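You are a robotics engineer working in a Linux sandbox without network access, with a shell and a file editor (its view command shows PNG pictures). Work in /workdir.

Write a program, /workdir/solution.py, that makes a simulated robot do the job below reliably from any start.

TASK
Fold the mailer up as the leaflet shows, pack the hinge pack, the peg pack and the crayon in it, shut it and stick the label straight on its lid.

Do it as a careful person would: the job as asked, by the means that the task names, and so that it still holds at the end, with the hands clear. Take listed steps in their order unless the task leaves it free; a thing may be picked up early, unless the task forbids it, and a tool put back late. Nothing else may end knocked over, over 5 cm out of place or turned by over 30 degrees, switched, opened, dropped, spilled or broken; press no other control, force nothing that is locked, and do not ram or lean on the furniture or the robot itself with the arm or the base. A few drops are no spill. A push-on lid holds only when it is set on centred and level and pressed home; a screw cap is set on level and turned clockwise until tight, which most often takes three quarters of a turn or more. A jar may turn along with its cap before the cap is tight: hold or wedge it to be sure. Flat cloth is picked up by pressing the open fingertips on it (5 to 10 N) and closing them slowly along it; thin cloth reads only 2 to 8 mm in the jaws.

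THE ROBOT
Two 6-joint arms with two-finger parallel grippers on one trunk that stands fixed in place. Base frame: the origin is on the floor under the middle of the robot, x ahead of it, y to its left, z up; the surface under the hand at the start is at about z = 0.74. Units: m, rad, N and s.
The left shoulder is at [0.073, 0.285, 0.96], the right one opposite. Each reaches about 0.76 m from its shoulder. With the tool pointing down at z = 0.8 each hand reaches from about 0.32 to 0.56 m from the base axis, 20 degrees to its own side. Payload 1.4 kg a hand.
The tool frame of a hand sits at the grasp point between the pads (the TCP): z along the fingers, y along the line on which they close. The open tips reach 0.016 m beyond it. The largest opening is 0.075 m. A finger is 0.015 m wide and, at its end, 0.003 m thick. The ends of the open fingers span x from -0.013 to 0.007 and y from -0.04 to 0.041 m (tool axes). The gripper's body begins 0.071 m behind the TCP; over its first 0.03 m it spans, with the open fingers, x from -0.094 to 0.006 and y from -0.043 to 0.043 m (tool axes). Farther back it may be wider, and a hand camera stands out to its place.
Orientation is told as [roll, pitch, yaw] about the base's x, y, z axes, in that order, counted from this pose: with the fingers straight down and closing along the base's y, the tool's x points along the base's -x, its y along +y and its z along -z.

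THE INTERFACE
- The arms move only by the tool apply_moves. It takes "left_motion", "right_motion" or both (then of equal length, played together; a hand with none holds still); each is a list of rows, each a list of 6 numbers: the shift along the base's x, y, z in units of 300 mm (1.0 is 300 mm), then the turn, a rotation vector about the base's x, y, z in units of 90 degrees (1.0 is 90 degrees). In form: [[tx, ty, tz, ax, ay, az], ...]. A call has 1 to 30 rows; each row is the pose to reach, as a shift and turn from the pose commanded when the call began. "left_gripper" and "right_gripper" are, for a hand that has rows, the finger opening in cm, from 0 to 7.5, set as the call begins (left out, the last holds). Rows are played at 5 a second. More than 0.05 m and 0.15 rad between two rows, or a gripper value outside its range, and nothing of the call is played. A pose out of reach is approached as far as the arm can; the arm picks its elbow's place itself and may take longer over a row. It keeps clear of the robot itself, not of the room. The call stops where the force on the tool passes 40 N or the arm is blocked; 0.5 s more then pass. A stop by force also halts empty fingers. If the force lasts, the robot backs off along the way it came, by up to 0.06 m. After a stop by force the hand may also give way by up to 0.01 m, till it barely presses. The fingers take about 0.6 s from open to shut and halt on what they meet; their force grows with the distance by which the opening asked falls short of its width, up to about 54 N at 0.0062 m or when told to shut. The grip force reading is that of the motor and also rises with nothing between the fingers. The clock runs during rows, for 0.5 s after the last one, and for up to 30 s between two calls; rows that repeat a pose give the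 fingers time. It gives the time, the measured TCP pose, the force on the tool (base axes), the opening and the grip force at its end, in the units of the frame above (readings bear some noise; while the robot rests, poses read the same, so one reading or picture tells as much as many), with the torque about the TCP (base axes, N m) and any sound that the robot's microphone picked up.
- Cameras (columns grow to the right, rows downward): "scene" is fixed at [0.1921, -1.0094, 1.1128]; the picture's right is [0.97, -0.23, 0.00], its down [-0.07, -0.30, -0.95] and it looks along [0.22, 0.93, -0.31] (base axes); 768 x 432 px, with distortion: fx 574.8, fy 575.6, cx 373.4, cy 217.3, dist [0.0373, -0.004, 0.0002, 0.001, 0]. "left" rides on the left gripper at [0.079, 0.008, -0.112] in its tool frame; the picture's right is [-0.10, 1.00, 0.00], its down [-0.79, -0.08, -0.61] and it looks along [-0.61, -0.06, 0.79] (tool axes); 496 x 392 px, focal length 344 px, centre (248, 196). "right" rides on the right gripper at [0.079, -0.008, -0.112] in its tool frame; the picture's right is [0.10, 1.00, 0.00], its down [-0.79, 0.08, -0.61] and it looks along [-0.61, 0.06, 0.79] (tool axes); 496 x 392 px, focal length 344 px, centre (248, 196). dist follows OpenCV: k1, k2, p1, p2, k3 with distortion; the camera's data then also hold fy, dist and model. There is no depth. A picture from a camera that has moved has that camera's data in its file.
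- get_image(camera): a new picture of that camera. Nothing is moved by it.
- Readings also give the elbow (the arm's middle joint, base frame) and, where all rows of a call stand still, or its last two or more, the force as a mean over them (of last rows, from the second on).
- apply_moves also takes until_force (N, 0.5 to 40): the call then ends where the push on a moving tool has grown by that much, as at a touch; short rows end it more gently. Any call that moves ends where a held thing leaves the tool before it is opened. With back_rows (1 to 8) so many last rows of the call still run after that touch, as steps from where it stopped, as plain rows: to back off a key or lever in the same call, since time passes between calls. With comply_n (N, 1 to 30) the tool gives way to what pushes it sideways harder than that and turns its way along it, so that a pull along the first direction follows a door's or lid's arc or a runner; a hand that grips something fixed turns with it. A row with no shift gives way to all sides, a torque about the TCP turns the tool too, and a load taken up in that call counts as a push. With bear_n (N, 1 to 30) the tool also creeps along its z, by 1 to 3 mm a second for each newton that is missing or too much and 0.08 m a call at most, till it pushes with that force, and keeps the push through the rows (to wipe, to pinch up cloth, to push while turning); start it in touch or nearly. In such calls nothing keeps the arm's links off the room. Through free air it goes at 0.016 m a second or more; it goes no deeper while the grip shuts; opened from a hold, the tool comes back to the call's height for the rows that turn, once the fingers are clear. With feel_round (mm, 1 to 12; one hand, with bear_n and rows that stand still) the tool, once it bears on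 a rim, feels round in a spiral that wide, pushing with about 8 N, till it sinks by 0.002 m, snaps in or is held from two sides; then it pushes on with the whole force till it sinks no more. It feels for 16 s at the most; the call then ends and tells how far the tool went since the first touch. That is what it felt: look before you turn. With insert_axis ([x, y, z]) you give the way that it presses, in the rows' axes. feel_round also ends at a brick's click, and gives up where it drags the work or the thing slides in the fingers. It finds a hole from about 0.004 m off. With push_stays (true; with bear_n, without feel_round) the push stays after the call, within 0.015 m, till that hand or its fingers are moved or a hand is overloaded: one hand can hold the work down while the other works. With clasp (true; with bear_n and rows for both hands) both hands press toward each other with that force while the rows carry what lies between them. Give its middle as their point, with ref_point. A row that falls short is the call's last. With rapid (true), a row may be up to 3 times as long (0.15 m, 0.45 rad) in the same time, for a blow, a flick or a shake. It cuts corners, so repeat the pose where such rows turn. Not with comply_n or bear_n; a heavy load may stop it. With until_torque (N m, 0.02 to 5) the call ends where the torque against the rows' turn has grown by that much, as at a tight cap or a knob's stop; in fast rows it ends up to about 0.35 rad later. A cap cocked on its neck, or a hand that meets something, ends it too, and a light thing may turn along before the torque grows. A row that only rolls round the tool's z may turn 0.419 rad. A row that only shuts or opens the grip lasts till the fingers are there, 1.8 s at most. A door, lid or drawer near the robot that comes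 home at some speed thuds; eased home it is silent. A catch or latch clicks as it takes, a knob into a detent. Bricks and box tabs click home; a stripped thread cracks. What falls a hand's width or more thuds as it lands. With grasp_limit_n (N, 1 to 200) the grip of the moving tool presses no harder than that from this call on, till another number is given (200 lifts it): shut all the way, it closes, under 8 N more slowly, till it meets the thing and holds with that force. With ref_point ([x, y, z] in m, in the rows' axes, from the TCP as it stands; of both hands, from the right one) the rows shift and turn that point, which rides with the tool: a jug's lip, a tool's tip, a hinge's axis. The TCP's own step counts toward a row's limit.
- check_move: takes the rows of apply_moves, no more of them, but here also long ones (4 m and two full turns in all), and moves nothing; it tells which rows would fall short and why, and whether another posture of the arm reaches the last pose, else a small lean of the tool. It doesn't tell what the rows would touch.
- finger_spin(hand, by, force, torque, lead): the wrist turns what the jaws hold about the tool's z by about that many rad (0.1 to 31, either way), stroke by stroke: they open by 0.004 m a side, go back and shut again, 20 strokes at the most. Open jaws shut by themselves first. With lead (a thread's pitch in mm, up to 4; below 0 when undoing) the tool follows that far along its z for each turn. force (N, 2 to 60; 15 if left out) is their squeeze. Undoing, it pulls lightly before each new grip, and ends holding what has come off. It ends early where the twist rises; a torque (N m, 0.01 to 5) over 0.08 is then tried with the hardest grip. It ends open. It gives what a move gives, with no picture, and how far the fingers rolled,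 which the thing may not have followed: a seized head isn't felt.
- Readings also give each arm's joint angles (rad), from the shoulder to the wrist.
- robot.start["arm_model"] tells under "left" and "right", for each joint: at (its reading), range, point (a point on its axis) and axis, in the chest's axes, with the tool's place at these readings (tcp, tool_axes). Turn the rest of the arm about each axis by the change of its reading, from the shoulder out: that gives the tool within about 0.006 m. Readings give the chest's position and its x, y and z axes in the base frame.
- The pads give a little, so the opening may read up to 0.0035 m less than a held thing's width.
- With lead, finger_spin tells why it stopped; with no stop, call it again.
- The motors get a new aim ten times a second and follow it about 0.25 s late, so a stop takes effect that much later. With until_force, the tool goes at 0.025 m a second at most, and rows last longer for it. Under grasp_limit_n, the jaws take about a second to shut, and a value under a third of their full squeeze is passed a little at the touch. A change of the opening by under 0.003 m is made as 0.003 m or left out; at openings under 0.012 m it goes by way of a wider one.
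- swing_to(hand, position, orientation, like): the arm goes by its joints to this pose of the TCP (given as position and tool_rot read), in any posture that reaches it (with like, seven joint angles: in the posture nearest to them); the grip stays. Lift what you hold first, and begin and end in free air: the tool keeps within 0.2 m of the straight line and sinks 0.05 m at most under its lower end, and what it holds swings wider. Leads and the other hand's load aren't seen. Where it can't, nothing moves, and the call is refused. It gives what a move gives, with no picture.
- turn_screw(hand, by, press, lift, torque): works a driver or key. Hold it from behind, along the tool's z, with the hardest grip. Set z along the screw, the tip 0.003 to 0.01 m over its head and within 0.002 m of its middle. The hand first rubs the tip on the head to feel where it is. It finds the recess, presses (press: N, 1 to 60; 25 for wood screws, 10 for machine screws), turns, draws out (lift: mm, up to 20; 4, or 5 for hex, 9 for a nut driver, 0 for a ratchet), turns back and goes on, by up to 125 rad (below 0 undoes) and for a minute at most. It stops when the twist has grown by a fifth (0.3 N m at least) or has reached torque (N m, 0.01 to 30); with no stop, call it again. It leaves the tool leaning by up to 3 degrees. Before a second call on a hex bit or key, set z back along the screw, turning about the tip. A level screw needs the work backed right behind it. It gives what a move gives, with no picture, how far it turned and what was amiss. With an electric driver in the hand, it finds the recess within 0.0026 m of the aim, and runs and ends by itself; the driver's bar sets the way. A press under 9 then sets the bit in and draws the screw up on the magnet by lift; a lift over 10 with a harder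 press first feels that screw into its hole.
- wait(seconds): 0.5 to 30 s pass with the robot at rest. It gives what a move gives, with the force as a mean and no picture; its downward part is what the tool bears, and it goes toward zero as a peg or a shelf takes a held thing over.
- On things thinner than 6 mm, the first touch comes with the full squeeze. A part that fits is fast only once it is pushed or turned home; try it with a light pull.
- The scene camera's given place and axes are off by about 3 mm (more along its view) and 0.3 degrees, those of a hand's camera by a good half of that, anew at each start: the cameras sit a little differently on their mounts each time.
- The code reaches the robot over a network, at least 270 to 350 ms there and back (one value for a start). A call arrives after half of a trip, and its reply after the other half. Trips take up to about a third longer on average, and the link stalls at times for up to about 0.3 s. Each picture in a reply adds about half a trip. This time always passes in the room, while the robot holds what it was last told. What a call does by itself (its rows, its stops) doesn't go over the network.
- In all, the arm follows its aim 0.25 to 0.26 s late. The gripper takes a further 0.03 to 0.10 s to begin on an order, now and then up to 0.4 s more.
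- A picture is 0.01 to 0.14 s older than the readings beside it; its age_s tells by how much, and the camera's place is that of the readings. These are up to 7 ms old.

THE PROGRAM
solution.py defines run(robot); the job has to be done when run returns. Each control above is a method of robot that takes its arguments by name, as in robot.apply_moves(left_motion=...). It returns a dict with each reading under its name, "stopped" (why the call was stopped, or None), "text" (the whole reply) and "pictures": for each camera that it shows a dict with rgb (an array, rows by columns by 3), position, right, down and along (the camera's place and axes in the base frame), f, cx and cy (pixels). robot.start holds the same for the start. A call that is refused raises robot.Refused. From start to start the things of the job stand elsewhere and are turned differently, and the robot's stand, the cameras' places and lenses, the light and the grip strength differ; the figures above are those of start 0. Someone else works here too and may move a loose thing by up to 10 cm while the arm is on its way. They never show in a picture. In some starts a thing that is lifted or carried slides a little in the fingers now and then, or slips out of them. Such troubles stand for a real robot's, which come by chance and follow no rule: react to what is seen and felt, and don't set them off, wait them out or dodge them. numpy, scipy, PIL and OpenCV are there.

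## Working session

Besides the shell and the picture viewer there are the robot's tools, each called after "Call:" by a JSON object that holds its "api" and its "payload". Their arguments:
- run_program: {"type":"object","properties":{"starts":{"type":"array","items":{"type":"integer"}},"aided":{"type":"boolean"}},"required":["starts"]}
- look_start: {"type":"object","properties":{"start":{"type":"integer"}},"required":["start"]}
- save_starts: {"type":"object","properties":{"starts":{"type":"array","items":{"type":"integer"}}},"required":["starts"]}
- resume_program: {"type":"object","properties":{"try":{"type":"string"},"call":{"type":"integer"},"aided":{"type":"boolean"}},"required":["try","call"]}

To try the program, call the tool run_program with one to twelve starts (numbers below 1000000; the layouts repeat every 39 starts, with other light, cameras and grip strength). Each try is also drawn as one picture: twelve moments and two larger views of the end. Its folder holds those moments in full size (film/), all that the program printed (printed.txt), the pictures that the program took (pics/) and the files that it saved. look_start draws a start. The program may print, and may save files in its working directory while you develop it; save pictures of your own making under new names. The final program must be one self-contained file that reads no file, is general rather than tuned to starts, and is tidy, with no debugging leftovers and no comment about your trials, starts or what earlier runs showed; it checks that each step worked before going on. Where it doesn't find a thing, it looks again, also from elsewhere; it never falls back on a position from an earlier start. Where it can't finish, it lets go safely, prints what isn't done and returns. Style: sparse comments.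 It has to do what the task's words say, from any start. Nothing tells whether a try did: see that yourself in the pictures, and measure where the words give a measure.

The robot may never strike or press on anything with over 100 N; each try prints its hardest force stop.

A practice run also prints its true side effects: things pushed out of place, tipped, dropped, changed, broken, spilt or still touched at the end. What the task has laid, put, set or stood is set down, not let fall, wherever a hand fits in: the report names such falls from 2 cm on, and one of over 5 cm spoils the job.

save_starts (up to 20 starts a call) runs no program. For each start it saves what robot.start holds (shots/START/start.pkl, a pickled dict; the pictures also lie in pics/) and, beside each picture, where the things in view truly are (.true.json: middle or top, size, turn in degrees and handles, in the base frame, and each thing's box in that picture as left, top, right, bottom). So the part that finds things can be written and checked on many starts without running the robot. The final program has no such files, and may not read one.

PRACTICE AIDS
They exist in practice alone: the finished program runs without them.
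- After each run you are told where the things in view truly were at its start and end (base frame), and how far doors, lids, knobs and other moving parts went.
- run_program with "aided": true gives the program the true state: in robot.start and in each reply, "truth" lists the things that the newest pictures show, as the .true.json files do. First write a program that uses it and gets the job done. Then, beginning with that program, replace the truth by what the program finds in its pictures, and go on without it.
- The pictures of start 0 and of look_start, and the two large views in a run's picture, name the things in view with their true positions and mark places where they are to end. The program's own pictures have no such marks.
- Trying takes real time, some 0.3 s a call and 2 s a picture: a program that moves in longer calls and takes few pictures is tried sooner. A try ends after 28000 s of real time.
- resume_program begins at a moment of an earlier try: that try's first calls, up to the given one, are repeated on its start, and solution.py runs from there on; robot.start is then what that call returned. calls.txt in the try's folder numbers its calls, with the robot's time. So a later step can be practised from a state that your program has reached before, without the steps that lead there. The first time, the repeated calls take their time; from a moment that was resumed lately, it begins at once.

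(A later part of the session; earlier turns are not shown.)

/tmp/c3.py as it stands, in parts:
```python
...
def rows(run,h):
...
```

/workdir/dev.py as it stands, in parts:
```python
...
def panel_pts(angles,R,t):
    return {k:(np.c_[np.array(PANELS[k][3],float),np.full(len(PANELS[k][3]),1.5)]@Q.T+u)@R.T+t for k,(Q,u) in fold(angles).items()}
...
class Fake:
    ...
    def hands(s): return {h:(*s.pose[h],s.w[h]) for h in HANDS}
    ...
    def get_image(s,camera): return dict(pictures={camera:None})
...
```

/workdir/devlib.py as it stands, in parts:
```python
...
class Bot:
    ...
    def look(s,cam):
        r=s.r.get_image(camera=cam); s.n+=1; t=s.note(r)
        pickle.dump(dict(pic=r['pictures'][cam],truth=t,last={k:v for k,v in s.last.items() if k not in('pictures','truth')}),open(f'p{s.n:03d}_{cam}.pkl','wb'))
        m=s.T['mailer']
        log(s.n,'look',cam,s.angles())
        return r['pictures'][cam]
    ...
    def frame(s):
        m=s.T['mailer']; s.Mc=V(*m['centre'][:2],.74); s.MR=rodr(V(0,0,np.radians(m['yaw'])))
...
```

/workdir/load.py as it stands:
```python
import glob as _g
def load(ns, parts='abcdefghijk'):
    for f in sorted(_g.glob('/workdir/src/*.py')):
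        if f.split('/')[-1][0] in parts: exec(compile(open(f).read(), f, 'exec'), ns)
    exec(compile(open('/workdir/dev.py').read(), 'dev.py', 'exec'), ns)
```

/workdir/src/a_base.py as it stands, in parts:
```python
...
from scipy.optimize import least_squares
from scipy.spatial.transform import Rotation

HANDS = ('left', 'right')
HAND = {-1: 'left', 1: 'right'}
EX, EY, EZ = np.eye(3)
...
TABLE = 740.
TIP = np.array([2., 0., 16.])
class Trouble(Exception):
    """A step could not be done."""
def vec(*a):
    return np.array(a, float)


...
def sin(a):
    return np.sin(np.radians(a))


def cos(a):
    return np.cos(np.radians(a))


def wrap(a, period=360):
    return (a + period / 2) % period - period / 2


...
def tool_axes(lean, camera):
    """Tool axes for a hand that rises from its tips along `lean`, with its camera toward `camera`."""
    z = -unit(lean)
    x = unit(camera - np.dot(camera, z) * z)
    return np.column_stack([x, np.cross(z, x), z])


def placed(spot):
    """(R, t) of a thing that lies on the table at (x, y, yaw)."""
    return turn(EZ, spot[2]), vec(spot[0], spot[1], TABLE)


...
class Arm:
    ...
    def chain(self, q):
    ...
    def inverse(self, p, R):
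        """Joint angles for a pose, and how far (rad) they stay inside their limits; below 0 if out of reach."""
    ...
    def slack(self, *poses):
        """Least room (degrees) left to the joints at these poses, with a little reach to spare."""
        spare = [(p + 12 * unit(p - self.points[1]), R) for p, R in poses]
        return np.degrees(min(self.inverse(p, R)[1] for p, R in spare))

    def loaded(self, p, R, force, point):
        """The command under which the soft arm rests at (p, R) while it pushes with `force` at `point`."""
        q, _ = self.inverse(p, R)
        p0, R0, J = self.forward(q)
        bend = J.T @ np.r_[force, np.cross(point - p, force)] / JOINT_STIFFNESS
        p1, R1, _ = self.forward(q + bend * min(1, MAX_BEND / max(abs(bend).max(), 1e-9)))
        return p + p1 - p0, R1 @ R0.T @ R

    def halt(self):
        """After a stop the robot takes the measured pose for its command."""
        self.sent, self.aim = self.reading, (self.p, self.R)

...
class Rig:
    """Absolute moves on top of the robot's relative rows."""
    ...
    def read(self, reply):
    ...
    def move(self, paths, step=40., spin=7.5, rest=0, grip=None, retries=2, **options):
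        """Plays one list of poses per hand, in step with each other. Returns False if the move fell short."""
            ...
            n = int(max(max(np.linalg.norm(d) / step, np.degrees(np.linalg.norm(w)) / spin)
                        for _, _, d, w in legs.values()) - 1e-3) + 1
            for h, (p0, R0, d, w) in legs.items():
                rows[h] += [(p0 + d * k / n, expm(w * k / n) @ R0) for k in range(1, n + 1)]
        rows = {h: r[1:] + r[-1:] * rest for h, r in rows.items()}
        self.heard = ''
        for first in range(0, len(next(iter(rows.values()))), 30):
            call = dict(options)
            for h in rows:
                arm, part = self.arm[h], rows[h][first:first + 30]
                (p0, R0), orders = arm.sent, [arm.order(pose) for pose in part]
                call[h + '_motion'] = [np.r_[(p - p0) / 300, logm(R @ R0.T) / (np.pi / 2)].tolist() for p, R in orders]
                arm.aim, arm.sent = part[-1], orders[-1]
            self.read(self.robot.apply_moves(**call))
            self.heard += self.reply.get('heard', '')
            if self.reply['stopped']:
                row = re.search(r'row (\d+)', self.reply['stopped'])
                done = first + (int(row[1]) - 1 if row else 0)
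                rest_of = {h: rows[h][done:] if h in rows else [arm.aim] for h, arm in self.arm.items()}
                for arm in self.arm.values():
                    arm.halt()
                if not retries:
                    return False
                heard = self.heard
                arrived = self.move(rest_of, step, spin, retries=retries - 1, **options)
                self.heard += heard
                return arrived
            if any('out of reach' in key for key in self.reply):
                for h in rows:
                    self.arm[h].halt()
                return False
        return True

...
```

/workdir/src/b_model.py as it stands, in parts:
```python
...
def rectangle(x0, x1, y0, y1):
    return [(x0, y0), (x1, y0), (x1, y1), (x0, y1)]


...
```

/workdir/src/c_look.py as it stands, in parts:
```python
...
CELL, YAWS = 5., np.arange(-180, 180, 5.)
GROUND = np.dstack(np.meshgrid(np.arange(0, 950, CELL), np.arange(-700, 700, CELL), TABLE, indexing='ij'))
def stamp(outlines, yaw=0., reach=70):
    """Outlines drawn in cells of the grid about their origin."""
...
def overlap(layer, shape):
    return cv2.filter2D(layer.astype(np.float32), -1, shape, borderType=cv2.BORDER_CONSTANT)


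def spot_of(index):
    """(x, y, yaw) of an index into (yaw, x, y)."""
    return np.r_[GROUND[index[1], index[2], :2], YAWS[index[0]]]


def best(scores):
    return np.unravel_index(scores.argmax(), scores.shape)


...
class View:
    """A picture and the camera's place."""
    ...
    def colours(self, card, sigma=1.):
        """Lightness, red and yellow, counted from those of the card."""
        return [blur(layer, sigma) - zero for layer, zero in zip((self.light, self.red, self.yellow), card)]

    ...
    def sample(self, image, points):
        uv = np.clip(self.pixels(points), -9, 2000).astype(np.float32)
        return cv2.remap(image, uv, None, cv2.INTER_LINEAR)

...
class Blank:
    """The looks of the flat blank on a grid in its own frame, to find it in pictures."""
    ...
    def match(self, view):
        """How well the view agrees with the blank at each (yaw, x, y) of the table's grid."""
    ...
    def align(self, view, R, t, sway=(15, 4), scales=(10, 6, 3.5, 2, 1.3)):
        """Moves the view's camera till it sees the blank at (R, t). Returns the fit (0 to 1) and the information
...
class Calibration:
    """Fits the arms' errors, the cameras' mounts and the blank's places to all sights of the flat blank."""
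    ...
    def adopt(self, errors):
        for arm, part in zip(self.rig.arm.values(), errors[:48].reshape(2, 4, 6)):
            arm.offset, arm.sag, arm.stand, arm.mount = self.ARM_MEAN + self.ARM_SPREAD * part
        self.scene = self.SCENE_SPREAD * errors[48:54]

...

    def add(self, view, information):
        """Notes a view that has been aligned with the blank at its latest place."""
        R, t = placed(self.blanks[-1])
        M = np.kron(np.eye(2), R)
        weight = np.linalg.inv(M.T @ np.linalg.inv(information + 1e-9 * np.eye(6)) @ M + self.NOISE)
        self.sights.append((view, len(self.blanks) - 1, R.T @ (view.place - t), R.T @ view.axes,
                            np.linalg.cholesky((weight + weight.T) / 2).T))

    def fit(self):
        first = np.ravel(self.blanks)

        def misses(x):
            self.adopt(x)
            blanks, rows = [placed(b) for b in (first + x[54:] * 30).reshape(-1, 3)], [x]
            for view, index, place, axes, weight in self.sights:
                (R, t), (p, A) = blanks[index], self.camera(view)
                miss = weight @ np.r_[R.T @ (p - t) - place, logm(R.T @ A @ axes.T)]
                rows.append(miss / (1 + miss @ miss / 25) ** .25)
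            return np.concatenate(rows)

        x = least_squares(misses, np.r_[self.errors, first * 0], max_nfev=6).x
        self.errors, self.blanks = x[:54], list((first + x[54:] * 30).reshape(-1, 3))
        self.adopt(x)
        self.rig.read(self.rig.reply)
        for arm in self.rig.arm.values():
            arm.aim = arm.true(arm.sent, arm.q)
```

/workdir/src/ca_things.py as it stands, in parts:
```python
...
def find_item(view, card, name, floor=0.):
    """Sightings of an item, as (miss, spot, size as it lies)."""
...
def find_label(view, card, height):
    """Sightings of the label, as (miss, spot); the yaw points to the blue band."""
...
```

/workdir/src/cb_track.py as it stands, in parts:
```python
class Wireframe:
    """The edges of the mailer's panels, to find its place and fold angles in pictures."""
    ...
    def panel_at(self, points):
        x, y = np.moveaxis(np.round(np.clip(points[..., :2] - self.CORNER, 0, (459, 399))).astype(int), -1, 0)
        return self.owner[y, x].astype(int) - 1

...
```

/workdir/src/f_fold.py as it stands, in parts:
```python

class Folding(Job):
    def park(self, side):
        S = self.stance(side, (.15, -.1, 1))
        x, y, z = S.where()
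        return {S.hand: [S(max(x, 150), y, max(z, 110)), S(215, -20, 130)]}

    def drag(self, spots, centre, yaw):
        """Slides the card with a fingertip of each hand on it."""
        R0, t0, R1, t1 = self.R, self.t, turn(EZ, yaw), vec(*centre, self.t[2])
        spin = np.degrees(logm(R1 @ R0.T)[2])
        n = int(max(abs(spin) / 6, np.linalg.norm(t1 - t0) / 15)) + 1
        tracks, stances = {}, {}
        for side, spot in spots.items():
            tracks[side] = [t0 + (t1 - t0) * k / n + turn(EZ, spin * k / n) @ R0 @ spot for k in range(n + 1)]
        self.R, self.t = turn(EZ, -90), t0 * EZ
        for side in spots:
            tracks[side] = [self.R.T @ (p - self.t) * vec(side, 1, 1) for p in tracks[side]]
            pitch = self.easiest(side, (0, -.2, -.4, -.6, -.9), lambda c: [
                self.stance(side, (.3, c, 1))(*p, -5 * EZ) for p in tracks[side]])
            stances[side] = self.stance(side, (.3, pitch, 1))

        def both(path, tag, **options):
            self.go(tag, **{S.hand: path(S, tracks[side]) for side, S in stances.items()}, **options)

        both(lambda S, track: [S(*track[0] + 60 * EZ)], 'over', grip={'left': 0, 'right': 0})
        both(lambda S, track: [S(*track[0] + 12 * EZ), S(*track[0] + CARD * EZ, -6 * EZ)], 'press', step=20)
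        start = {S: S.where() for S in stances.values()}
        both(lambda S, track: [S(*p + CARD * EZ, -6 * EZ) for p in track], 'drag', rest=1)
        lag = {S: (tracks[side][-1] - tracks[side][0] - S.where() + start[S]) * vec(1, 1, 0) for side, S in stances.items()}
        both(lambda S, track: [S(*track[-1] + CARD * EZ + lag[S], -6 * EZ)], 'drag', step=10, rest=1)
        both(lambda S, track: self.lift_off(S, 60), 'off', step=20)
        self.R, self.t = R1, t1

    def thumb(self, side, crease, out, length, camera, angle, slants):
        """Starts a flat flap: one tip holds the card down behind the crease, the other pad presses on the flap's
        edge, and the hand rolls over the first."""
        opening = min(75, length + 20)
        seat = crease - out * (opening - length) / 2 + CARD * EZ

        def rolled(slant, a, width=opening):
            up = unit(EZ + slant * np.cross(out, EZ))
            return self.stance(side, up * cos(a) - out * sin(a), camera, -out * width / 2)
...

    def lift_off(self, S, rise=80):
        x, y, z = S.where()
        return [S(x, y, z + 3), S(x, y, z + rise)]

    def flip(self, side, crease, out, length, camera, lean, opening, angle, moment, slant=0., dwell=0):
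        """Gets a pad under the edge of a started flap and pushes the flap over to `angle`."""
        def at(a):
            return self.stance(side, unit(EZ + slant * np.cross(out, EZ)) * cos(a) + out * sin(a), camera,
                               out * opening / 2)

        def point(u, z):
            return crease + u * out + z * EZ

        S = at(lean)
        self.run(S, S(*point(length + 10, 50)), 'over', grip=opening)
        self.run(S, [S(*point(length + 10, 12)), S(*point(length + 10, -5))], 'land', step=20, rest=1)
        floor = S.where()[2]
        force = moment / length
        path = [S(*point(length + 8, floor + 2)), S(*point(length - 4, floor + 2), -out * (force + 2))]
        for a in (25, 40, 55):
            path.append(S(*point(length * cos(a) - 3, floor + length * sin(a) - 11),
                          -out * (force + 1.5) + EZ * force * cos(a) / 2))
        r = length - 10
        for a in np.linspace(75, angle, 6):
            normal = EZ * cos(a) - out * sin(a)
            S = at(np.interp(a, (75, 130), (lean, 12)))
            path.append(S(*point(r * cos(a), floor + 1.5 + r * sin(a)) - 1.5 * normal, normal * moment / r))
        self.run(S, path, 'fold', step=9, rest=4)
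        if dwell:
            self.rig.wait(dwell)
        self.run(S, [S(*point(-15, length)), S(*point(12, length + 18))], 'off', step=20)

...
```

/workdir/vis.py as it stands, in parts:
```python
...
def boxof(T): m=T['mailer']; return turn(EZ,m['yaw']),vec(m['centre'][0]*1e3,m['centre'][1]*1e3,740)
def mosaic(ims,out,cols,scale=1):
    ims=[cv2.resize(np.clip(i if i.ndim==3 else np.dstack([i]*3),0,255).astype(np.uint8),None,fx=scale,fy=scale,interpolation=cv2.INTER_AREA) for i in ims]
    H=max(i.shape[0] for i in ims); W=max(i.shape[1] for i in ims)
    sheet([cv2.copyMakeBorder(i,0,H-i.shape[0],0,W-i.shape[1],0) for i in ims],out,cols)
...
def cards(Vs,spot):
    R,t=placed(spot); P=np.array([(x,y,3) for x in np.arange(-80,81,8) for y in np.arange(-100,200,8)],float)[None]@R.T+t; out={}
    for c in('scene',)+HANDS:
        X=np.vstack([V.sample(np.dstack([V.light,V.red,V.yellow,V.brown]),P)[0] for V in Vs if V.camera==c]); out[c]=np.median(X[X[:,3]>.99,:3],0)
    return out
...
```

View /workdir/v/m.png

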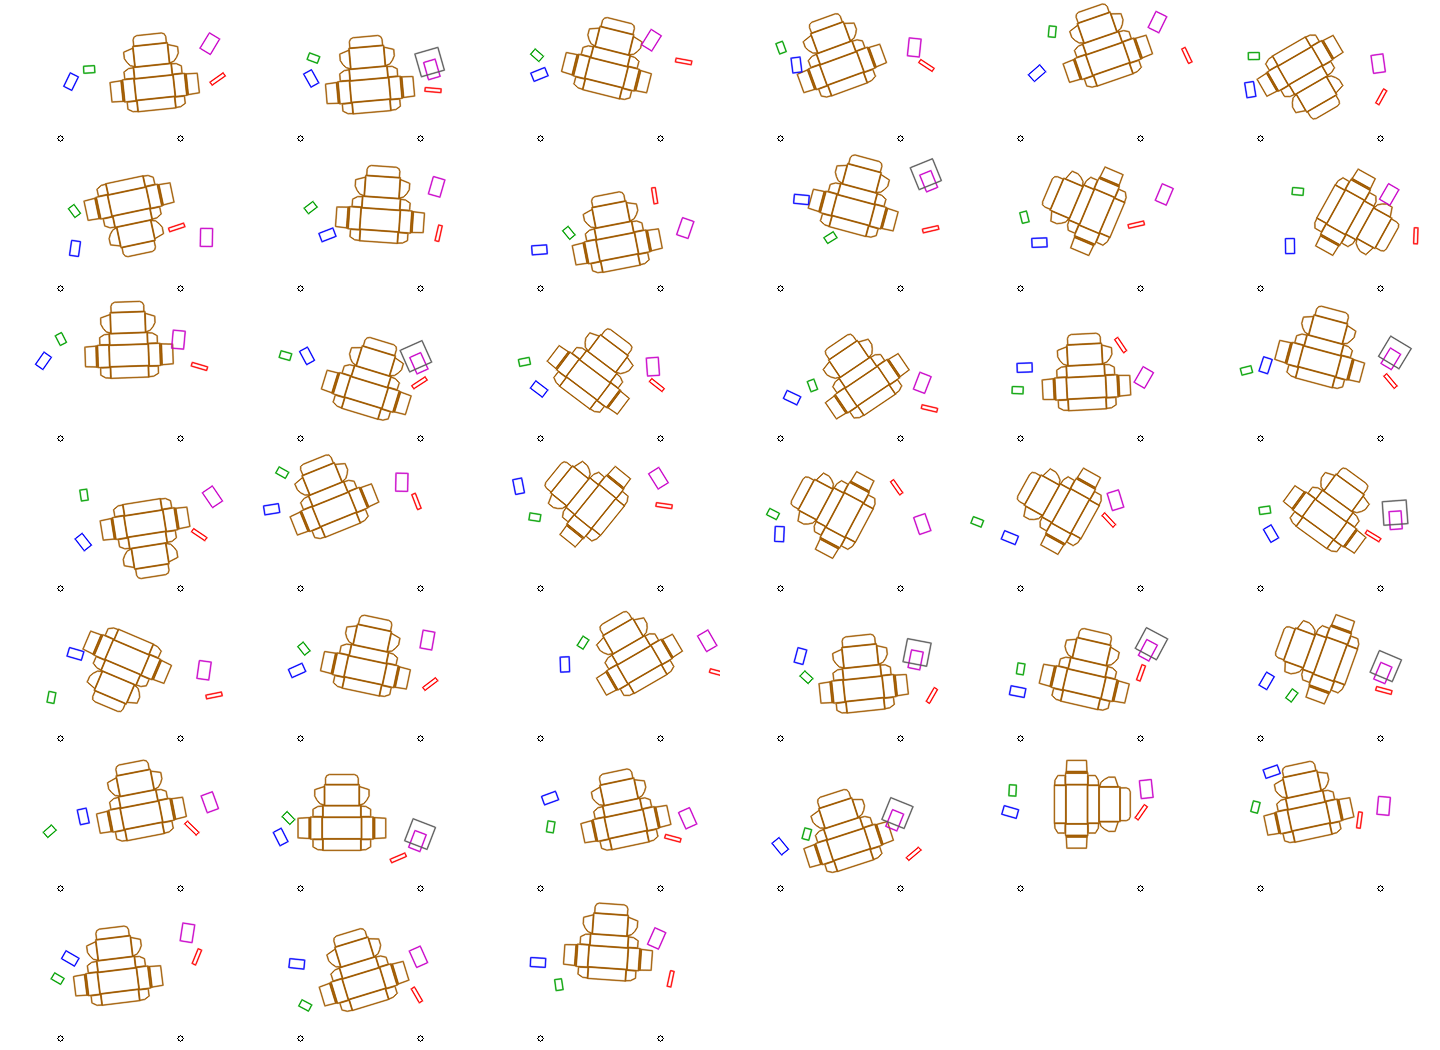

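```bash
cd /workdir && cp -r src v/src_052 && cat > src/d_job.py <<'E'


class Stance:
    """One hand's attitude at the box. x counts outward on that hand's own side."""

    def __init__(self, job, side, lean, camera, jaw):
        self.hand = HAND[side]
        self.arm = job.rig.arm[self.hand]
        R, self.origin = placed(job.spot)
        self.axes = R * vec(side, 1, 1)
        self.R = tool_axes(self.axes @ lean, self.axes @ camera)
        across = self.R[:, 1] * np.sign(self.R[:, 1] @ self.axes @ jaw)
        self.reach = TIP + self.R.T @ across * np.linalg.norm(jaw)

    def __call__(self, x, y, z, force=None, offset=(0, 0, 0)):
        """The pose with the fingertip at (x, y, z), pushing with `force` at `offset` from there."""
        tip = self.origin + self.axes @ vec(x, y, z)
        p = tip - self.R @ self.reach
        if force is None:
            return p, self.R
        return self.arm.loaded(p, self.R, self.axes @ force, tip + self.axes @ offset)

    def where(self):
        return self.axes.T @ (self.arm.p + self.arm.R @ self.reach - self.origin)


def hand_points(opening):
    """Points on a hand's fingers, body, wrist and camera, in its tool frame."""
    blocks = (((-94, 6), (-43, 43), (-101, -60)), ((-125, -15), (-29, 29), (-200, -140)), ((74, 104), (-20, 20), (-136, -106)))
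    finger = ((7, 16, 3), (-3, 16, 3), (-21, -5, 6), (7, -5, 6), (-40, -24, 13), (7, -30, 15), (-60, -40, 18))
    return np.vstack([np.array(np.meshgrid(*[np.linspace(*r, 3) for r in block])).reshape(3, -1).T for block in blocks] +
                     [[(x, s * min(opening / 2 + thick, 43), z) for x, z, thick in finger for s in (-1, 0, 1)]])


def distance(points, spot, size):
    """How far points are from a block that stands on the table; below 0 inside it."""
    R, t = placed(spot)
    beyond = abs((points - t) @ R) - size * vec(.5, .5, 1)
    return np.linalg.norm(np.maximum(beyond, 0), axis=-1) + np.minimum(beyond.max(-1), 0)


class Job:
    """What all steps share: the arms, the cameras, the mailer's spot and fold angles, and the blocks around it."""

    def __init__(self, robot):
        self.rig = Rig(robot)
        self.calibration = Calibration(self.rig)
        self.spot, self.angles = vec(0, 0, -90), {}
        self.blocks = {'platform': (vec(0, 0, 0), vec(326, 900, 118))}

    @property
    def R(self):
        return placed(self.spot)[0]

    @property
    def t(self):
        return placed(self.spot)[1]

    def stance(self, side, lean, camera=-EY, jaw=(0, 0, 0)):
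        return Stance(self, side, vec(*lean), vec(*camera), vec(*jaw))

    def go(self, tag='', grip=None, **paths):
        options = {k: paths.pop(k) for k in list(paths) if k not in HANDS}
        self.rig.robot.tag = tag
        return self.rig.move(paths, grip=grip, **options)

    def run(self, stance, path, tag='', grip=None, **options):
        self.rig.robot.tag = tag
        return self.rig.move({stance.hand: path}, grip=None if grip is None else {stance.hand: grip}, **options)

    def room(self, poses, opening, but=()):
        """The least gap between a hand at these poses and the blocks."""
        points = np.array([hand_points(opening) @ R.T + p for p, R in poses])
        return min(distance(points, *block).min() for name, block in self.blocks.items() if name not in but)

    def ease(self, side, poses, opening=0, but=()):
        """Up to 10 for poses that the arm reaches with room to spare, below 0 if it does not."""
        return min(self.rig.arm[HAND[side]].slack(*poses), self.room(poses, opening, but) / 1.5, 10)

    def easiest(self, side, choices, poses, opening=0):
        """The first choice whose poses are easy, else the easiest."""
        choice = max(choices, key=lambda c: self.ease(side, poses(c), opening))
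        self.rig.robot.log('   choice', choice, round(self.ease(side, poses(choice), opening)))
        return choice

    def view(self, camera):
        picture = self.rig.robot.get_image(camera=camera)['pictures'][camera]
        view = View(picture, camera, self.rig.arm[camera].q if camera in HANDS else None)
        view.place, view.axes = self.calibration.camera(view)
        return view

    def rise(self, hand, height):
        """The hand's present pose, raised till its tips are at least at this height."""
        arm = self.rig.arm[hand]
        return arm.aim[0] + EZ * max(0, TABLE + height - (arm.aim[0] + arm.aim[1] @ TIP)[2]), arm.aim[1]

    @staticmethod
    def aloft(side, x, y, z, lean=(0, 0), yaw=0.):
        """A pose over the table. y, the lean's y and the yaw count outward on that hand's side."""
        mirror = vec(1, -side, 1)
        R = tool_axes(vec(*lean, 1) * mirror, -vec(cos(yaw), sin(yaw), 0) * mirror)
        return vec(x, y, TABLE + z) * mirror - R @ TIP, R
E
cat > src/da_survey.py <<'E'


SURVEY = [(280, 200, 250, (-.4, 0), 70), (280, 200, 240, (-.1, -.1), 50), (270, 320, 230, (-.1, 0), 0),
          (270, 240, 200, (-.4, .1), 0), (240, 300, 190, (-.2, .2), -40), (270, 340, 260, (-.1, -.2), -40),
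          (350, 200, 200, (-.1, .1), -90), (310, 150, 210, (0, .1), -15)]


def agreed(sightings):
    """Of (miss, spot, ...) sightings, the best one of the largest group that agrees on a place."""
    def support(one):
        return sum(1 / (.6 + s[0]) for s in sightings if np.linalg.norm(s[1][:2] - one[1][:2]) < 25) - one[0]

    return max(sightings, key=support, default=None)


class Surveying(Job):
    def __init__(self, robot):
        super().__init__(robot)
        self.blank, self.wireframe = Blank(), Wireframe()

    def glance(self, *poses):
        """Pictures of both hands' cameras from each of these poses aloft."""
        views = []
        for pose in poses:
            paths = {hand: [self.rise(hand, 110), self.aloft(side, *pose)] for side, hand in HAND.items()}
            self.go('glance', grip={hand: 0 for hand in HANDS}, rest=2, **paths)
            views += [self.view(hand) for hand in HANDS]
        return views

    def find_blank(self, views, moved=True):
        """Finds the flat blank, and calibrates the arms and cameras on it."""
        maps = [self.blank.match(view) for view in views]
        spot = spot_of(best(sum(ndimage.maximum_filter(m, (3, 11, 11), mode='wrap') + .2 * m for m in maps)))
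        near = (abs(wrap(YAWS - spot[2])) < 11)[:, None, None] & (np.linalg.norm(GROUND[..., :2] - spot[:2], axis=2) < 55)
        sights = []
        for view, scores in zip(views, maps):
            own = spot_of(best(scores * near))
            fit, information = self.blank.align(view, *placed(own))
            if fit > .3:
                sights.append((view, own, information))
        self.rig.robot.log('   sights', ''.join(s[0].camera[0] for s in sights), 'of', len(views))
        if len(sights) < 2:
            return False
        self.spot = self.calibration.fit(spot, sights, moved or np.linalg.norm(spot - self.spot) > 12)
        for view in views:
            view.place, view.axes = self.calibration.camera(view)
        return True

    def survey(self):
        views = [self.view('scene')] + self.glance(*SURVEY) + [self.view('scene')]
        if not self.find_blank(views):
            views += self.glance((380, 130, 200, (0, 0), 10), (300, 130, 160, (.1, 0), -30))
            if not self.find_blank(views):
                raise Trouble('the mailer was not found')
        patch = np.dstack(np.meshgrid(np.arange(-80, 81, 8.), np.arange(-100, 200, 8.), CARD)) @ self.R.T + self.t
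        self.card = {}
        for camera in HANDS + ('scene',):
            seen = np.vstack([v.sample(np.dstack([v.light, v.red, v.yellow, v.brown]), patch) for v in views if v.camera == camera])
            self.card[camera] = np.median(seen[seen[..., 3] > .99][:, :3], 0)
        for name in SIZES:
            self.search(name, views)
        self.find_feeder(views)
        self.map_table(views)

    def sight(self, name, views):
        """Notes where the views show an item, if they do."""
        found = agreed([(miss + np.linalg.norm(placed(spot)[1] - view.place) / 1e3, spot, size) for view in views
                        for miss, spot, size in find_item(view, self.card[view.camera], name) if miss < 2.2])
        if found:
            self.blocks[name] = found[1:]
        return bool(found)

    def search(self, name, views=()):
        for pose in [None] + SURVEY[2::-1] + SURVEY[3:]:
            if self.sight(name, views if pose is None else self.glance(pose) + [self.view('scene')]):
                return
        raise Trouble(f'the {name} was not found')

    def find_feeder(self, views):
        for pose in [None, (400, 300, 220, (-.2, 0), 20), (330, 330, 240, (-.2, 0), 45)]:
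            views = views if pose is None else self.glance(pose) + [self.view('scene')]
            found = agreed([s for view in views for s in find_label(view, self.card[view.camera], FEEDER[2]) if s[0] < 1.8])
            if found:
                R, t = placed(found[1])
                self.blocks['label'] = found[1], LABEL + FEEDER * EZ
                self.blocks['feeder'] = np.r_[(t + R @ EX * 38)[:2], found[1][2]], FEEDER
                return
        raise Trouble('the label was not found')

    def map_table(self, views):
        """Finds the table's near edge, and what else than the known blocks stands on it."""
        bare = 0
        for view in views:
            light, red, yellow = view.colours(self.card[view.camera], 1.2)
            wood = (red > -.17) & (red < .1) & (yellow > -.13) & (yellow < .3) & (light > -.9)
            wood = cv2.morphologyEx(wood.astype(np.uint8), cv2.MORPH_OPEN, np.ones((5, 5))).astype(np.float32)
            near = np.linalg.norm(GROUND - view.place, axis=2) < (750 if view.camera in HANDS else 1700)
            bare = bare + view.sample(wood, GROUND) * near
        parts = ndimage.label(ndimage.binary_opening(bare > .9, iterations=2))[0]
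        bare = parts == np.bincount(parts[parts > 0]).argmax()
        x, y = GROUND[..., 0], GROUND[..., 1]
        beside = (abs(y[0]) < 480) & bare.any(0)
        slope, edge = theilslopes(x[bare.argmax(0), 0][beside], y[0, beside])[:2]
        self.inland = x - edge - slope * y
        known = np.min([distance(GROUND, *block) for name, block in self.blocks.items() if name != 'platform'], 0) < 45
        self.taken = ndimage.binary_opening(~bare & ~known & (self.inland > 60), iterations=1)
E
python - <<'E'
import re
p='/workdir/src/c_look.py'; s=open(p).read()
a=s.index('    def add(self, view, information):'); b=s.index('        first = np.ravel(self.blanks)')
s=s[:a]+'''    def fit(self, spot, sights, moved):
        """Takes in views that were each aligned with the blank at some spot, and returns the blank's true spot."""
        self.blanks += [spot] * bool(moved)
        for view, own, information in sights:
            R, t = placed(own)
            M = np.kron(np.eye(2), R)
            weight = np.linalg.inv(M.T @ np.linalg.inv(information + 1e-9 * np.eye(6)) @ M + self.NOISE)
            self.sights.append((view, len(self.blanks) - 1, R.T @ (view.place - t), R.T @ view.axes,
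                                np.linalg.cholesky((weight + weight.T) / 2).T))
'''+s[b:]
s=s.rstrip()+'\n        return self.blanks[-1]\n'
open(p,'w').write(s)
p='/workdir/src/a_base.py'; s=open(p).read()
s=s.replace("from scipy.spatial.transform import Rotation\n","from scipy.spatial.transform import Rotation\nfrom scipy.stats import theilslopes\n"); open(p,'w').write(s)
E
cat > src/db_carry.py <<'E'


PACKING = {'hinge pack': -42, 'peg pack': 12, 'crayon': 54}
PACKING_LEAN = 29


class Carrying(Surveying):
    @staticmethod
    def holding(spot, lean, z):
        """The pose for an item at `spot`; the hand leans along its yaw, and has its camera on that side."""
        R, t = placed(spot)
        R = tool_axes(R @ vec(sin(lean), 0, cos(lean)), R @ EX)
        return t + z * EZ - R @ TIP, R

    def grasp_ease(self, name, side, spot, lean):
        poses = [self.holding(spot, lean, z) for z in (4, 40, 85)]
        return self.ease(side, poses, self.blocks[name][1][1] + 24, but=[name])

    def grasps(self, name, leans):
        """Ways to take an item, as (ease, side, spot, lean), the easiest first."""
        spot = self.blocks[name][0]
        ways = [(side, spot + vec(0, 0, half), lean) for lean in leans for half in (0, 180)
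                for side in sorted(HAND, key=lambda s: s * spot[1])]
        return sorted([(self.grasp_ease(name, *way), *way) for way in ways], key=lambda way: -way[0])

    def travel(self, side, pose, tag, **options):
        """Takes one hand to a pose, above the things on the table and with the other hand aside."""
        hand, other = HAND[side], HAND[-side]
        if side * self.rig.arm[other].tip[1] < 280:
            self.go('aside', **{other: [self.rise(other, 110), self.aloft(-side, 290, 310, 170, (-.1, .1), -20)]})
        arm, high = self.rig.arm[hand], max(0, TABLE + 105 - (pose[0] + pose[1] @ TIP)[2])
        path = [self.rise(hand, 105), (pose[0] + high * EZ, pose[1])]
        return self.go(tag, **{hand: path[:1] + arm.between(*path) + [path[1], pose]}, **options)

    def pick(self, name, leans):
        """Takes an item up. Returns (side, lean), or None if none of these leans can take it."""
        for _ in range(6):
            ease, side, spot, lean = self.grasps(name, leans)[0]
            self.rig.robot.log('   grasp', name, round(ease), side, spot, lean)
            if ease < 2:
                return None
            hand, width = HAND[side], self.blocks[name][1][1]
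            arm = self.rig.arm[hand]
            p, R = self.holding(spot, lean, 0)
            self.travel(side, (p - 80 * R[:, 2] + 10 * EZ, R), 'over', grip={hand: 75}, grasp_limit_n=200, rest=2)
            if not self.sight(name, [self.view(hand)]):
                self.search(name)
                continue
            shift = self.blocks[name][0] - spot
            shift[2] = wrap(shift[2], 180)
            if np.linalg.norm(shift) > 20 or self.blocks[name][1][1] != width:
                continue
            spot = spot + shift
            self.go('near', {hand: min(75, width + 26)}, rest=1, **{hand: self.holding(spot, lean, 42)})
            lag = (arm.aim[0] - arm.p) * vec(1, 1, 0)
            p, R = self.holding(spot, lean, 4)
            if self.go('down', step=15, rest=1, retries=0, **{hand: (p + lag, R)}) and arm.tip[2] < TABLE + 13:
                self.go('grip', {hand: 0}, grasp_limit_n=18, rest=1)
                if abs(arm.width - width + 1.5) < 5 and self.carry(name, side, [self.rise(hand, 30)], 'lift'):
                    return side, lean
            self.go('open', {hand: min(75, width + 26)}, grasp_limit_n=200, **{hand: [arm.aim] * 3 + [self.rise(hand, 90)]})
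        raise Trouble(f'the {name} could not be taken up')

    def carry(self, name, side, path, tag, **options):
        """Moves a hand with an item in it. False if the item is gone."""
        arm = self.rig.arm[HAND[side]]
        for _ in range(4):
            done = self.go(tag, retries=0, **{HAND[side]: path}, **options)
            if arm.width < self.blocks[name][1][1] - 7:
                return False
            if done:
                break
            path = self.rig.left_to_do[HAND[side]]
        return True

    def set_down(self, name, side, lean, spot, floor=0., height=40, gap=20):
        """Carries the item to a spot, at this height, and sets it down. False if it is lost on the way."""
        hand, size = HAND[side], self.blocks[name][1]
        arm = self.rig.arm[hand]
        path = [self.rise(hand, height), self.holding(spot, lean, height)]
        if not self.carry(name, side, path[:1] + arm.between(*path) + path[1:], 'carry', step=30, rest=1):
            return False
        lag = (arm.aim[0] - arm.p) * vec(1, 1, 0)
        p, R = self.holding(spot, lean, floor + 2)
        if not self.carry(name, side, [(p + lag, R)], 'lower', step=14, rest=1):
            return False
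        self.go('release', {hand: size[1] + gap}, grasp_limit_n=200, step=25, **{hand: [arm.aim] * 3 + [self.rise(hand, 100)]})
        self.blocks[name] = spot, size
        return True

    def parking(self, name, side, lean, needed):
        """A spot out of the way from which the item is easily packed."""
        here, base = self.blocks[name][0], self.rig.arm[HAND[side]].points[0]
        gap = np.min([distance(GROUND, *block) for other, block in self.blocks.items() if other != name] +
                     [ndimage.distance_transform_edt(~(needed | self.taken)) * CELL, self.inland + 15], 0)
        reach = np.linalg.norm((GROUND - base)[..., :2], axis=2)
        score = 4 * np.minimum(gap, 75) - .3 * np.linalg.norm(GROUND[..., :2] - here[:2], axis=2) - abs(reach - 400) / 2
        score[(gap < 45) | (reach > 540) | (side * GROUND[..., 1] > 0)] = -np.inf
        spots = []
        while np.isfinite(score.max()) and len(spots) < 60:
            place = GROUND[best(score)][:2]
            score[np.linalg.norm(GROUND[..., :2] - place, axis=2) < 30] = -np.inf
            facing = np.degrees(np.arctan2(*(base[:2] - place)[::-1]))
            spots += [np.r_[place, facing + turned] for turned in (0, -35, 35, -70, 70)]
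        for least in (9, 4):
            for spot in spots:
                if all(self.grasp_ease(name, side, spot, a) > least for a in {lean, PACKING_LEAN}):
                    return spot
        raise Trouble(f'there is no room to put the {name} aside')

    def put_aside(self, name, needed):
        for _ in range(4):
            taken = self.pick(name, (0, 15, -15, PACKING_LEAN, 42))
            if taken is None:
                break
            if self.set_down(name, *taken, self.parking(name, *taken, needed), height=100 if name == 'crayon' else 45):
                return
        raise Trouble(f'the {name} could not be put aside')
E
cat > src/e_drag.py <<'E'


# Room that the hands need round the mailer while they fold its back, and while they fold the rest.
BACK_ROOM = [rectangle(-215, 215, -60, 125)]
FRONT_ROOM = [rectangle(-280, 280, -70, 40), rectangle(-150, 150, -130, 110)]
RAISED = [[(x, min(y, 130)) for x, y in outline] for outline in OUTLINES]


def outside(value, low, high):
    return np.maximum(np.maximum(low - value, value - high), 0)


class Dragging(Carrying):
    def route(self, flat):
        """The cheapest way, as a list of spots, to slide the mailer to where it can be folded."""
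        fixed = np.minimum(ndimage.distance_transform_edt(~self.taken) * CELL, distance(GROUND, *self.blocks['feeder']))
        loose = np.min([distance(GROUND, *self.blocks[name]) for name in SIZES], 0) < 12
        tall = np.exp(-np.maximum(distance(GROUND, *self.blocks['feeder']), 0) / 6)
        window = np.s_[44:116:2, 76:206:2]
        x, y = GROUND[window][..., 0], GROUND[window][..., 1]

        def met(layer, outlines, yaws):
            return np.array([overlap(layer, stamp(outlines, yaw))[window] for yaw in yaws]).clip(0)

        toll = met(60 * np.exp(-np.maximum(fixed, 0) / 4.5), OUTLINES if flat else RAISED, YAWS)
        toll += met(loose * .03, OUTLINES if flat else RAISED, YAWS) + outside(self.inland[window], 65, 999) ** 2 / 20
        toll[:, [0, -1]] = toll[:, :, [0, -1]] = 1e5
        square = YAWS.tolist().index(-90)
        front = (outside(x, 385, 395) / 3) ** 2 + (outside(y, -20, 40) / 14) ** 2 + met(8 * tall + loose * .05, FRONT_ROOM, [-90])[0]
        back = (outside(x, 300, 395) / 3) ** 2 + (outside(y, -60, 60) / 10) ** 2 + met(8 * tall + loose * .05, BACK_ROOM, [-90])[0]
        goal = np.full(toll.shape, 1e6)
        goal[square] = 10 * toll[square] + 3 * (back + np.minimum(np.sqrt(front), 25) if flat else front)
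        steps = np.array(np.meshgrid(*[(-1, 0, 1)] * 3, indexing='ij'))
        lengths = np.linalg.norm(steps, axis=0) / 2
        cost = goal
        for _ in range(90):
            cost = np.minimum(cost, toll + ndimage.grey_erosion(cost, structure=-lengths, mode='wrap'))
        at = np.round([(wrap(self.spot[2]) + 180) / 5, (self.spot[0] - x[0, 0]) / 10, (self.spot[1] - y[0, 0]) / 10]).astype(int)
        at = np.r_[at[0] % len(YAWS), np.clip(at[1:], 1, np.array(x.shape) - 2)]
        route = [self.spot]
        while cost[tuple(at)] < goal[tuple(at)] and len(route) < 150:
            around = (at[:, None] + steps.reshape(3, -1)) % np.array(cost.shape)[:, None]
            at = around[:, (cost[tuple(around)] + lengths.ravel()).argmin()]
            route.append(vec(x[tuple(at[1:])], y[tuple(at[1:])], route[-1][2] + wrap(YAWS[at[0]] - route[-1][2])))
        if len(route) == 1:
            route.append(vec(x[tuple(at[1:])], y[tuple(at[1:])], route[-1][2] + wrap(YAWS[at[0]] - route[-1][2])))
        return np.array(route)

    @staticmethod
    def covered(spots, outlines):
        """The cells of the grid that the outlines cover at these spots."""
        cells = np.zeros(GROUND.shape[:2], np.uint8)
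        for R, t in map(placed, spots):
            for outline in outlines:
                corners = (np.array(outline) @ R[:2, :2].T + t[:2] - GROUND[0, 0, :2]) / CELL
                cv2.fillPoly(cells, [np.round(corners[:, ::-1]).astype(np.int32)], 1)
        return cells > 0

    def make_way(self, route, flat):
        """Puts aside the items that lie on the route or in the room for the hands. True if there were any."""
        ends = [route[-1], vec(385, route[-1][1], -90)]
        needed = self.covered(route, OUTLINES if flat else RAISED) | self.covered(ends, FRONT_ROOM + BACK_ROOM * flat)
        in_the_way = [name for name in SIZES if distance(GROUND[needed], *self.blocks[name]).min() < 10]
        for name in in_the_way:
            self.put_aside(name, needed | self.covered([vec(385, 0, -90)], BACK_ROOM))
        return bool(in_the_way)

    def stroke(self, route, flat):
        """The tracks of the two fingertips along as much of the route as they can follow."""
        points = np.array([(x, y, 0) for x in range(-200, 201, 20) for y in range(-90, 250 if flat else 15, 20)], float)
        points = points[np.all([self.wireframe.panel_at(points + 14 * vec(cos(a), sin(a), 0)) >= 0 for a in range(0, 360, 45)], 0)]
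        points = points[flat | (abs(abs(points[:, 0]) - 95) > 30)]
        for end in range(len(route), 1, -1):
            tracks = np.array([points @ R.T + t for R, t in map(placed, route[:end])])
            inland = ndimage.map_coordinates(self.inland, (tracks - GROUND[0, 0])[..., :2].transpose(2, 0, 1) / CELL, order=0)
            spare = []
            for arm in self.rig.arm.values():
                reach = np.linalg.norm((tracks - arm.points[0])[..., :2], axis=2)
                spare.append(np.min([reach - 220, 530 - reach, tracks[..., 0] - 270, inland - 20,
                                     distance(tracks, *self.blocks['feeder']) - 85], (0, 1)))
            apart = (tracks[:, :, None, 1] - tracks[:, None, :, 1]).min(0) - 110
            score = np.minimum(np.minimum(spare[0][:, None], spare[1]), apart / 2).clip(None, 50) + apart.clip(None, 130) / 20
            if end == 2 or score.max() > 10 and abs(route[end - 1, 2] - route[0, 2]) < 65:
                return dict(zip(HAND, tracks[:, best(score)].transpose(1, 0, 2))), route[end - 1]

    def drag(self, route, flat):
        """Slides the card with a fingertip of each hand on it."""
        route = np.vstack([route[:1], (route[:-2] + route[1:-1] + route[2:]) / 3, route[-1:]])
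        tracks, end = self.stroke(route, flat)
        self.rig.robot.log('   stroke', route[0], end, 'goal', route[-1], [t[[0, -1], :2].ravel() for t in tracks.values()])
        stances, self.spot = {}, vec(0, 0, -90)
        for side, track in tracks.items():
            track = (track - self.t) @ self.R * vec(side, 1, 1)
            pitch = self.easiest(side, (0, -.2, -.4, -.6, -.9) if flat else (-.3, -.15, -.5, 0), lambda c: [
                self.stance(side, (.25, c, 1))(*p, -5 * EZ) for p in track[::-3]])
            stances[self.stance(side, (.25, pitch, 1))] = track
        self.spot = end

        def both(path, tag, **options):
            self.go(tag, **{S.hand: path(S, track) for S, track in stances.items()}, **options)

        both(lambda S, track: [self.rise(S.hand, 110), S(*track[0] + 110 * EZ)], 'over', grip={'left': 0, 'right': 0})
        both(lambda S, track: [S(*track[0] + 14 * EZ), S(*track[0] + 6 * EZ), S(*track[0] + CARD * EZ, -6 * EZ)], 'press', step=25)
        start = {S: S.where() for S in stances}
        both(lambda S, track: [S(*p + CARD * EZ, -6 * EZ) for p in track], 'drag', step=15, rest=1)
        lag = {S: (track[-1] - track[0] - S.where() + start[S]) * vec(1, 1, 0) for S, track in stances.items()}
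        both(lambda S, track: [S(*track[-1] + CARD * EZ + lag[S].clip(-30, 30), -6 * EZ)], 'drag', step=10, rest=1)
        both(lambda S, track: self.lift_off(S, 60), 'off', step=20)

    @staticmethod
    def lift_off(S, rise=80):
        x, y, z = S.where()
        return [S(x, y, z + 3), S(x, y, z + rise)]

    def bring(self, flat, look):
        """Slides the mailer, stroke by stroke, to where the next folds can be made."""
        for attempt in range(12):
            route = self.route(flat)
            if self.make_way(route, flat):
                look()
                continue
            miss = abs(route[-1] - route[0]) / vec(9, 14, 3)
            if miss.max() < 1 + attempt / 8:
                return
            self.drag(route, flat)
            look()
        raise Trouble('the mailer could not be slid into reach')

    def look_at_blank(self, poses=SURVEY[-1:], moved=True):
        for extra in ([], SURVEY[3:6]):
            views = self.glance(*poses, *extra) + [self.view('scene')]
            if self.find_blank(views, moved):
                for name in SIZES:
                    self.sight(name, views)
                return
        raise Trouble('the mailer was lost from sight')
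E
python - <<'E'
p='/workdir/src/a_base.py'; s=open(p).read()
s=s.replace('''    def halt(self):
''','''    def between(self, start, end):
        """Poses on the way from one pose to another, along which the wrist turns the way that it can."""
        q0, q1 = self.inverse(*start)[0], self.inverse(*end)[0]
        return [(start[0] + (end[0] - start[0]) * k, self.chain(q0 + (q1 - q0) * k)[1]) for k in (.25, .5, .75)]

    def halt(self):
''')
s=s.replace('''                if not retries:
                    return False
''','''                if not retries:
                    self.left_to_do = rest_of
                    return False
''')
s=s.replace('''                for h in rows:
                    self.arm[h].halt()
                return False
''','''                for h in rows:
                    self.arm[h].halt()
                self.left_to_do = {h: r[-1:] for h, r in rows.items()}
                return False
''')
open(p,'w').write(s)
p='/workdir/src/f_fold.py'; s=open(p).read()
a=s.index('    def drag(self'); b=s.index('    def thumb(self')
s=s[:a]+s[b:]
a=s.index('    def lift_off(self'); b=s.index('    def flip(self')
s=s[:a]+s[b:]
s=s.replace('class Folding(Job)','class Folding(Dragging)')
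open(p,'w').write(s)
E
cat > /tmp/r1.py <<'E'
exec(open('/workdir/vis.py').read())
ims=[]
for s in(8,29,22,6,12,11,33,9):
    Vs,spot,T,err=pickle.load(open(f'/workdir/v/survey_{s}.pkl','rb'))
    j=Dragging(Fake(s)); j.spot=spot; j.card=cards(Vs,spot); j.calibration.adopt(err); t0=time.time()
    for n in SIZES: j.search(n,Vs)
    j.find_feeder(Vs); j.map_table(Vs); t1=time.time()
    d=spot[:2]-boxof(T)[1][:2]
    print(s,[(j.blocks[n][0]-np.r_[np.array(T[n]['centre'][:2])*1e3+d,T[n]['yaw']]).round() for n in list(SIZES)+['label']],'edge',-j.inland[0,[60,140,220]])
    r=j.route(True); t2=time.time(); print('  ',r[0],r[-1],len(r),f'{t1-t0:.1f} {t2-t1:.1f}')
    im=np.full(GROUND.shape,255,np.uint8); im[j.inland<0]=200; im[j.taken]=90
    need=j.covered(r,OUTLINES)|j.covered([r[-1],vec(385,r[-1][1],-90)],FRONT_ROOM+BACK_ROOM); im[need]=(200,230,255); im[j.covered(r[:1],OUTLINES)]=(100,170,230)
    for n,b in j.blocks.items(): im[distance(GROUND,*b)<1]=(0,0,255) if n in SIZES else 0
    for n in SIZES:
        if distance(GROUND[need],*j.blocks[n]).min()<10:
            g=j.grasps(n,(0,15,-15,29,42))[0]; p=j.parking(n,g[1],g[3],need); print('   park',n,g,p); im[distance(GROUND,p,SIZES[n])<1]=(0,200,0)
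    for v in panel_pts({},*placed(r[-1])).values(): cv2.polylines(im,[np.int32(np.c_[(v[:,1]+700)/5,v[:,0]/5])],True,(0,0,155))
    tr,end=j.stroke(r,True)
    for v in tr.values(): cv2.polylines(im,[np.int32(np.c_[(v[:,1]+700)/5,v[:,0]/5])],False,(255,0,0),2)
    ims.append(im[::-1,::-1])
mosaic(ims,'/workdir/v/m.png',4,1.15)
E
OMP_NUM_THREADS=1 python /tmp/r1.py
```

```text
8 [array([2., 2., 0.]), array([ -1.,  -3., 181.]), array([ -1.,   2., 181.]), array([ -4.,   1., 449.])] edge [170. 170. 170.]
   [272.1 -85.2 -79.5] [300. -80. -90.] 4 1.1 0.9
   park peg pack (10, -1, array([340.6, 153.3,  40. ]), 0) [460.  270.  175.7]
   park crayon (10, 1, array([ 526.6, -270. ,  190. ]), 15) [ 525.  -360.   137.7]
29 [array([  0.,   7., 180.]), array([ -0.,   4., 179.]), array([ -1.,  -0., 179.]), array([ -1.,  -2., 451.])] edge [210. 210. 210.]
   [451.2 -47.9 -20.1] [340.  10. -90.] 20 1.1 0.9
   park hinge pack (10, -1, array([343.5, 277.3, 150. ]), 0) [ 455.   360.  -171.4]
   park peg pack (10, -1, array([270.2, 148.5, 143. ]), 0) [ 455.   360.  -171.4]
   park crayon (np.float64(5.110616550496419), 1, array([ 294.7, -316.3,   74. ]), -15) [ 375.  -495.   183.2]
22 [array([  1.,  -1., 180.]), array([  3.,   1., 180.]), array([1., 3., 0.]), array([-3., -3., 91.])] edge [205. 205. 205.]
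   [436.1  49.4 -29. ] [300.  70. -90.] 20 1.1 1.0
   park hinge pack (10, -1, array([305.3, 352.3, 248. ]), 0) [ 455.   445.  -159.8]
   park crayon (10, 1, array([ 392.9, -139.1,  223. ]), 42) [ 460.  -315.   177.9]
1 glance t3 l:3 r:7 Traceback (most recent call last):
  File "/tmp/r1.py", line 7, in <module>
    j.find_feeder(Vs); j.map_table(Vs); t1=time.time()
    ~~~~~~~~~~~~~^^^^
  File "/workdir/src/da_survey.py", line 81, in find_feeder
    views = views if pose is None else self.glance(pose) + [self.view('scene')]
                                       ~~~~~~~~~~~^^^^^^
  File "/workdir/src/da_survey.py", line 27, in glance
    views += [self.view(hand) for hand in HANDS]
              ~~~~~~~~~^^^^^^
  File "/workdir/src/d_job.py", line 88, in view
    view = View(picture, camera, self.rig.arm[camera].q if camera in HANDS else None)
  File "/workdir/src/c_look.py", line 43, in __init__
    self.rgb, self.camera, self.q = np.ascontiguousarray(picture['rgb']), camera, q
                                                         ~~~~~~~^^^^^^^
TypeError: 'NoneType' object is not subscriptable
```

```bash
cd /workdir && sed -i 's/for s in(8,29,22,6,12,11,33,9)/for s in(8,29,22,12,11,33,9)/' /tmp/r1.py && OMP_NUM_THREADS=1 python /tmp/r1.py | tail -14
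```

```text
12 [array([ -1.,  -1., 179.]), array([ -2.,   2., 180.]), array([ -3.,   1., 178.]), array([ -1.,   0., 449.])] edge [300. 300. 300.]
   [465.  -45.4 -87.7] [390.  20. -90.] 9 1.0 0.9
11 [array([  6.,   2., 179.]), array([  3.,  -1., 180.]), array([ -5.,   3., 179.]), array([ -2.,  -1., 450.])] edge [186.1 195.  203.9]
   [ 423.  -127.7  149.5] [360. -60. 270.] 26 1.0 0.9
   park hinge pack (10, -1, array([260.1, 150.9, 180. ]), -15) [460.  290.  108.6]
   park peg pack (10, -1, array([530. , 108.9, 265. ]), 0) [460.  290.  178.6]
33 [array([-2.,  2.,  0.]), array([-1., -2.,  0.]), array([ -4.,   0., 179.]), array([  1.,   3., 450.])] edge [175. 175. 175.]
   [295.7 -39.9 -72.2] [340.  40. -90.] 9 1.1 0.9
   park hinge pack (10, -1, array([284.5, 304. , 219. ]), 0) [ 445.   395.  -166.1]
   park peg pack (10, -1, array([346.9, 167. , 165. ]), 0) [ 450.   395.  -166.3]
9 [array([ 4., -2., -1.]), array([2., 0., 0.]), array([ -6.,   0., 178.]), array([-9., -5., 89.])] edge [253.8 260.  266.2]
   [ 450.9  -71.1 -106.1] [400. -70. -90.] 6 1.1 0.9
   park hinge pack (10, -1, array([507.9, 186.3,  84. ]), 0) [460.  285.  177.9]
   park peg pack (10, -1, array([314.6,  43.3, 122. ]), 0) [460.  295.  179.3]
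```

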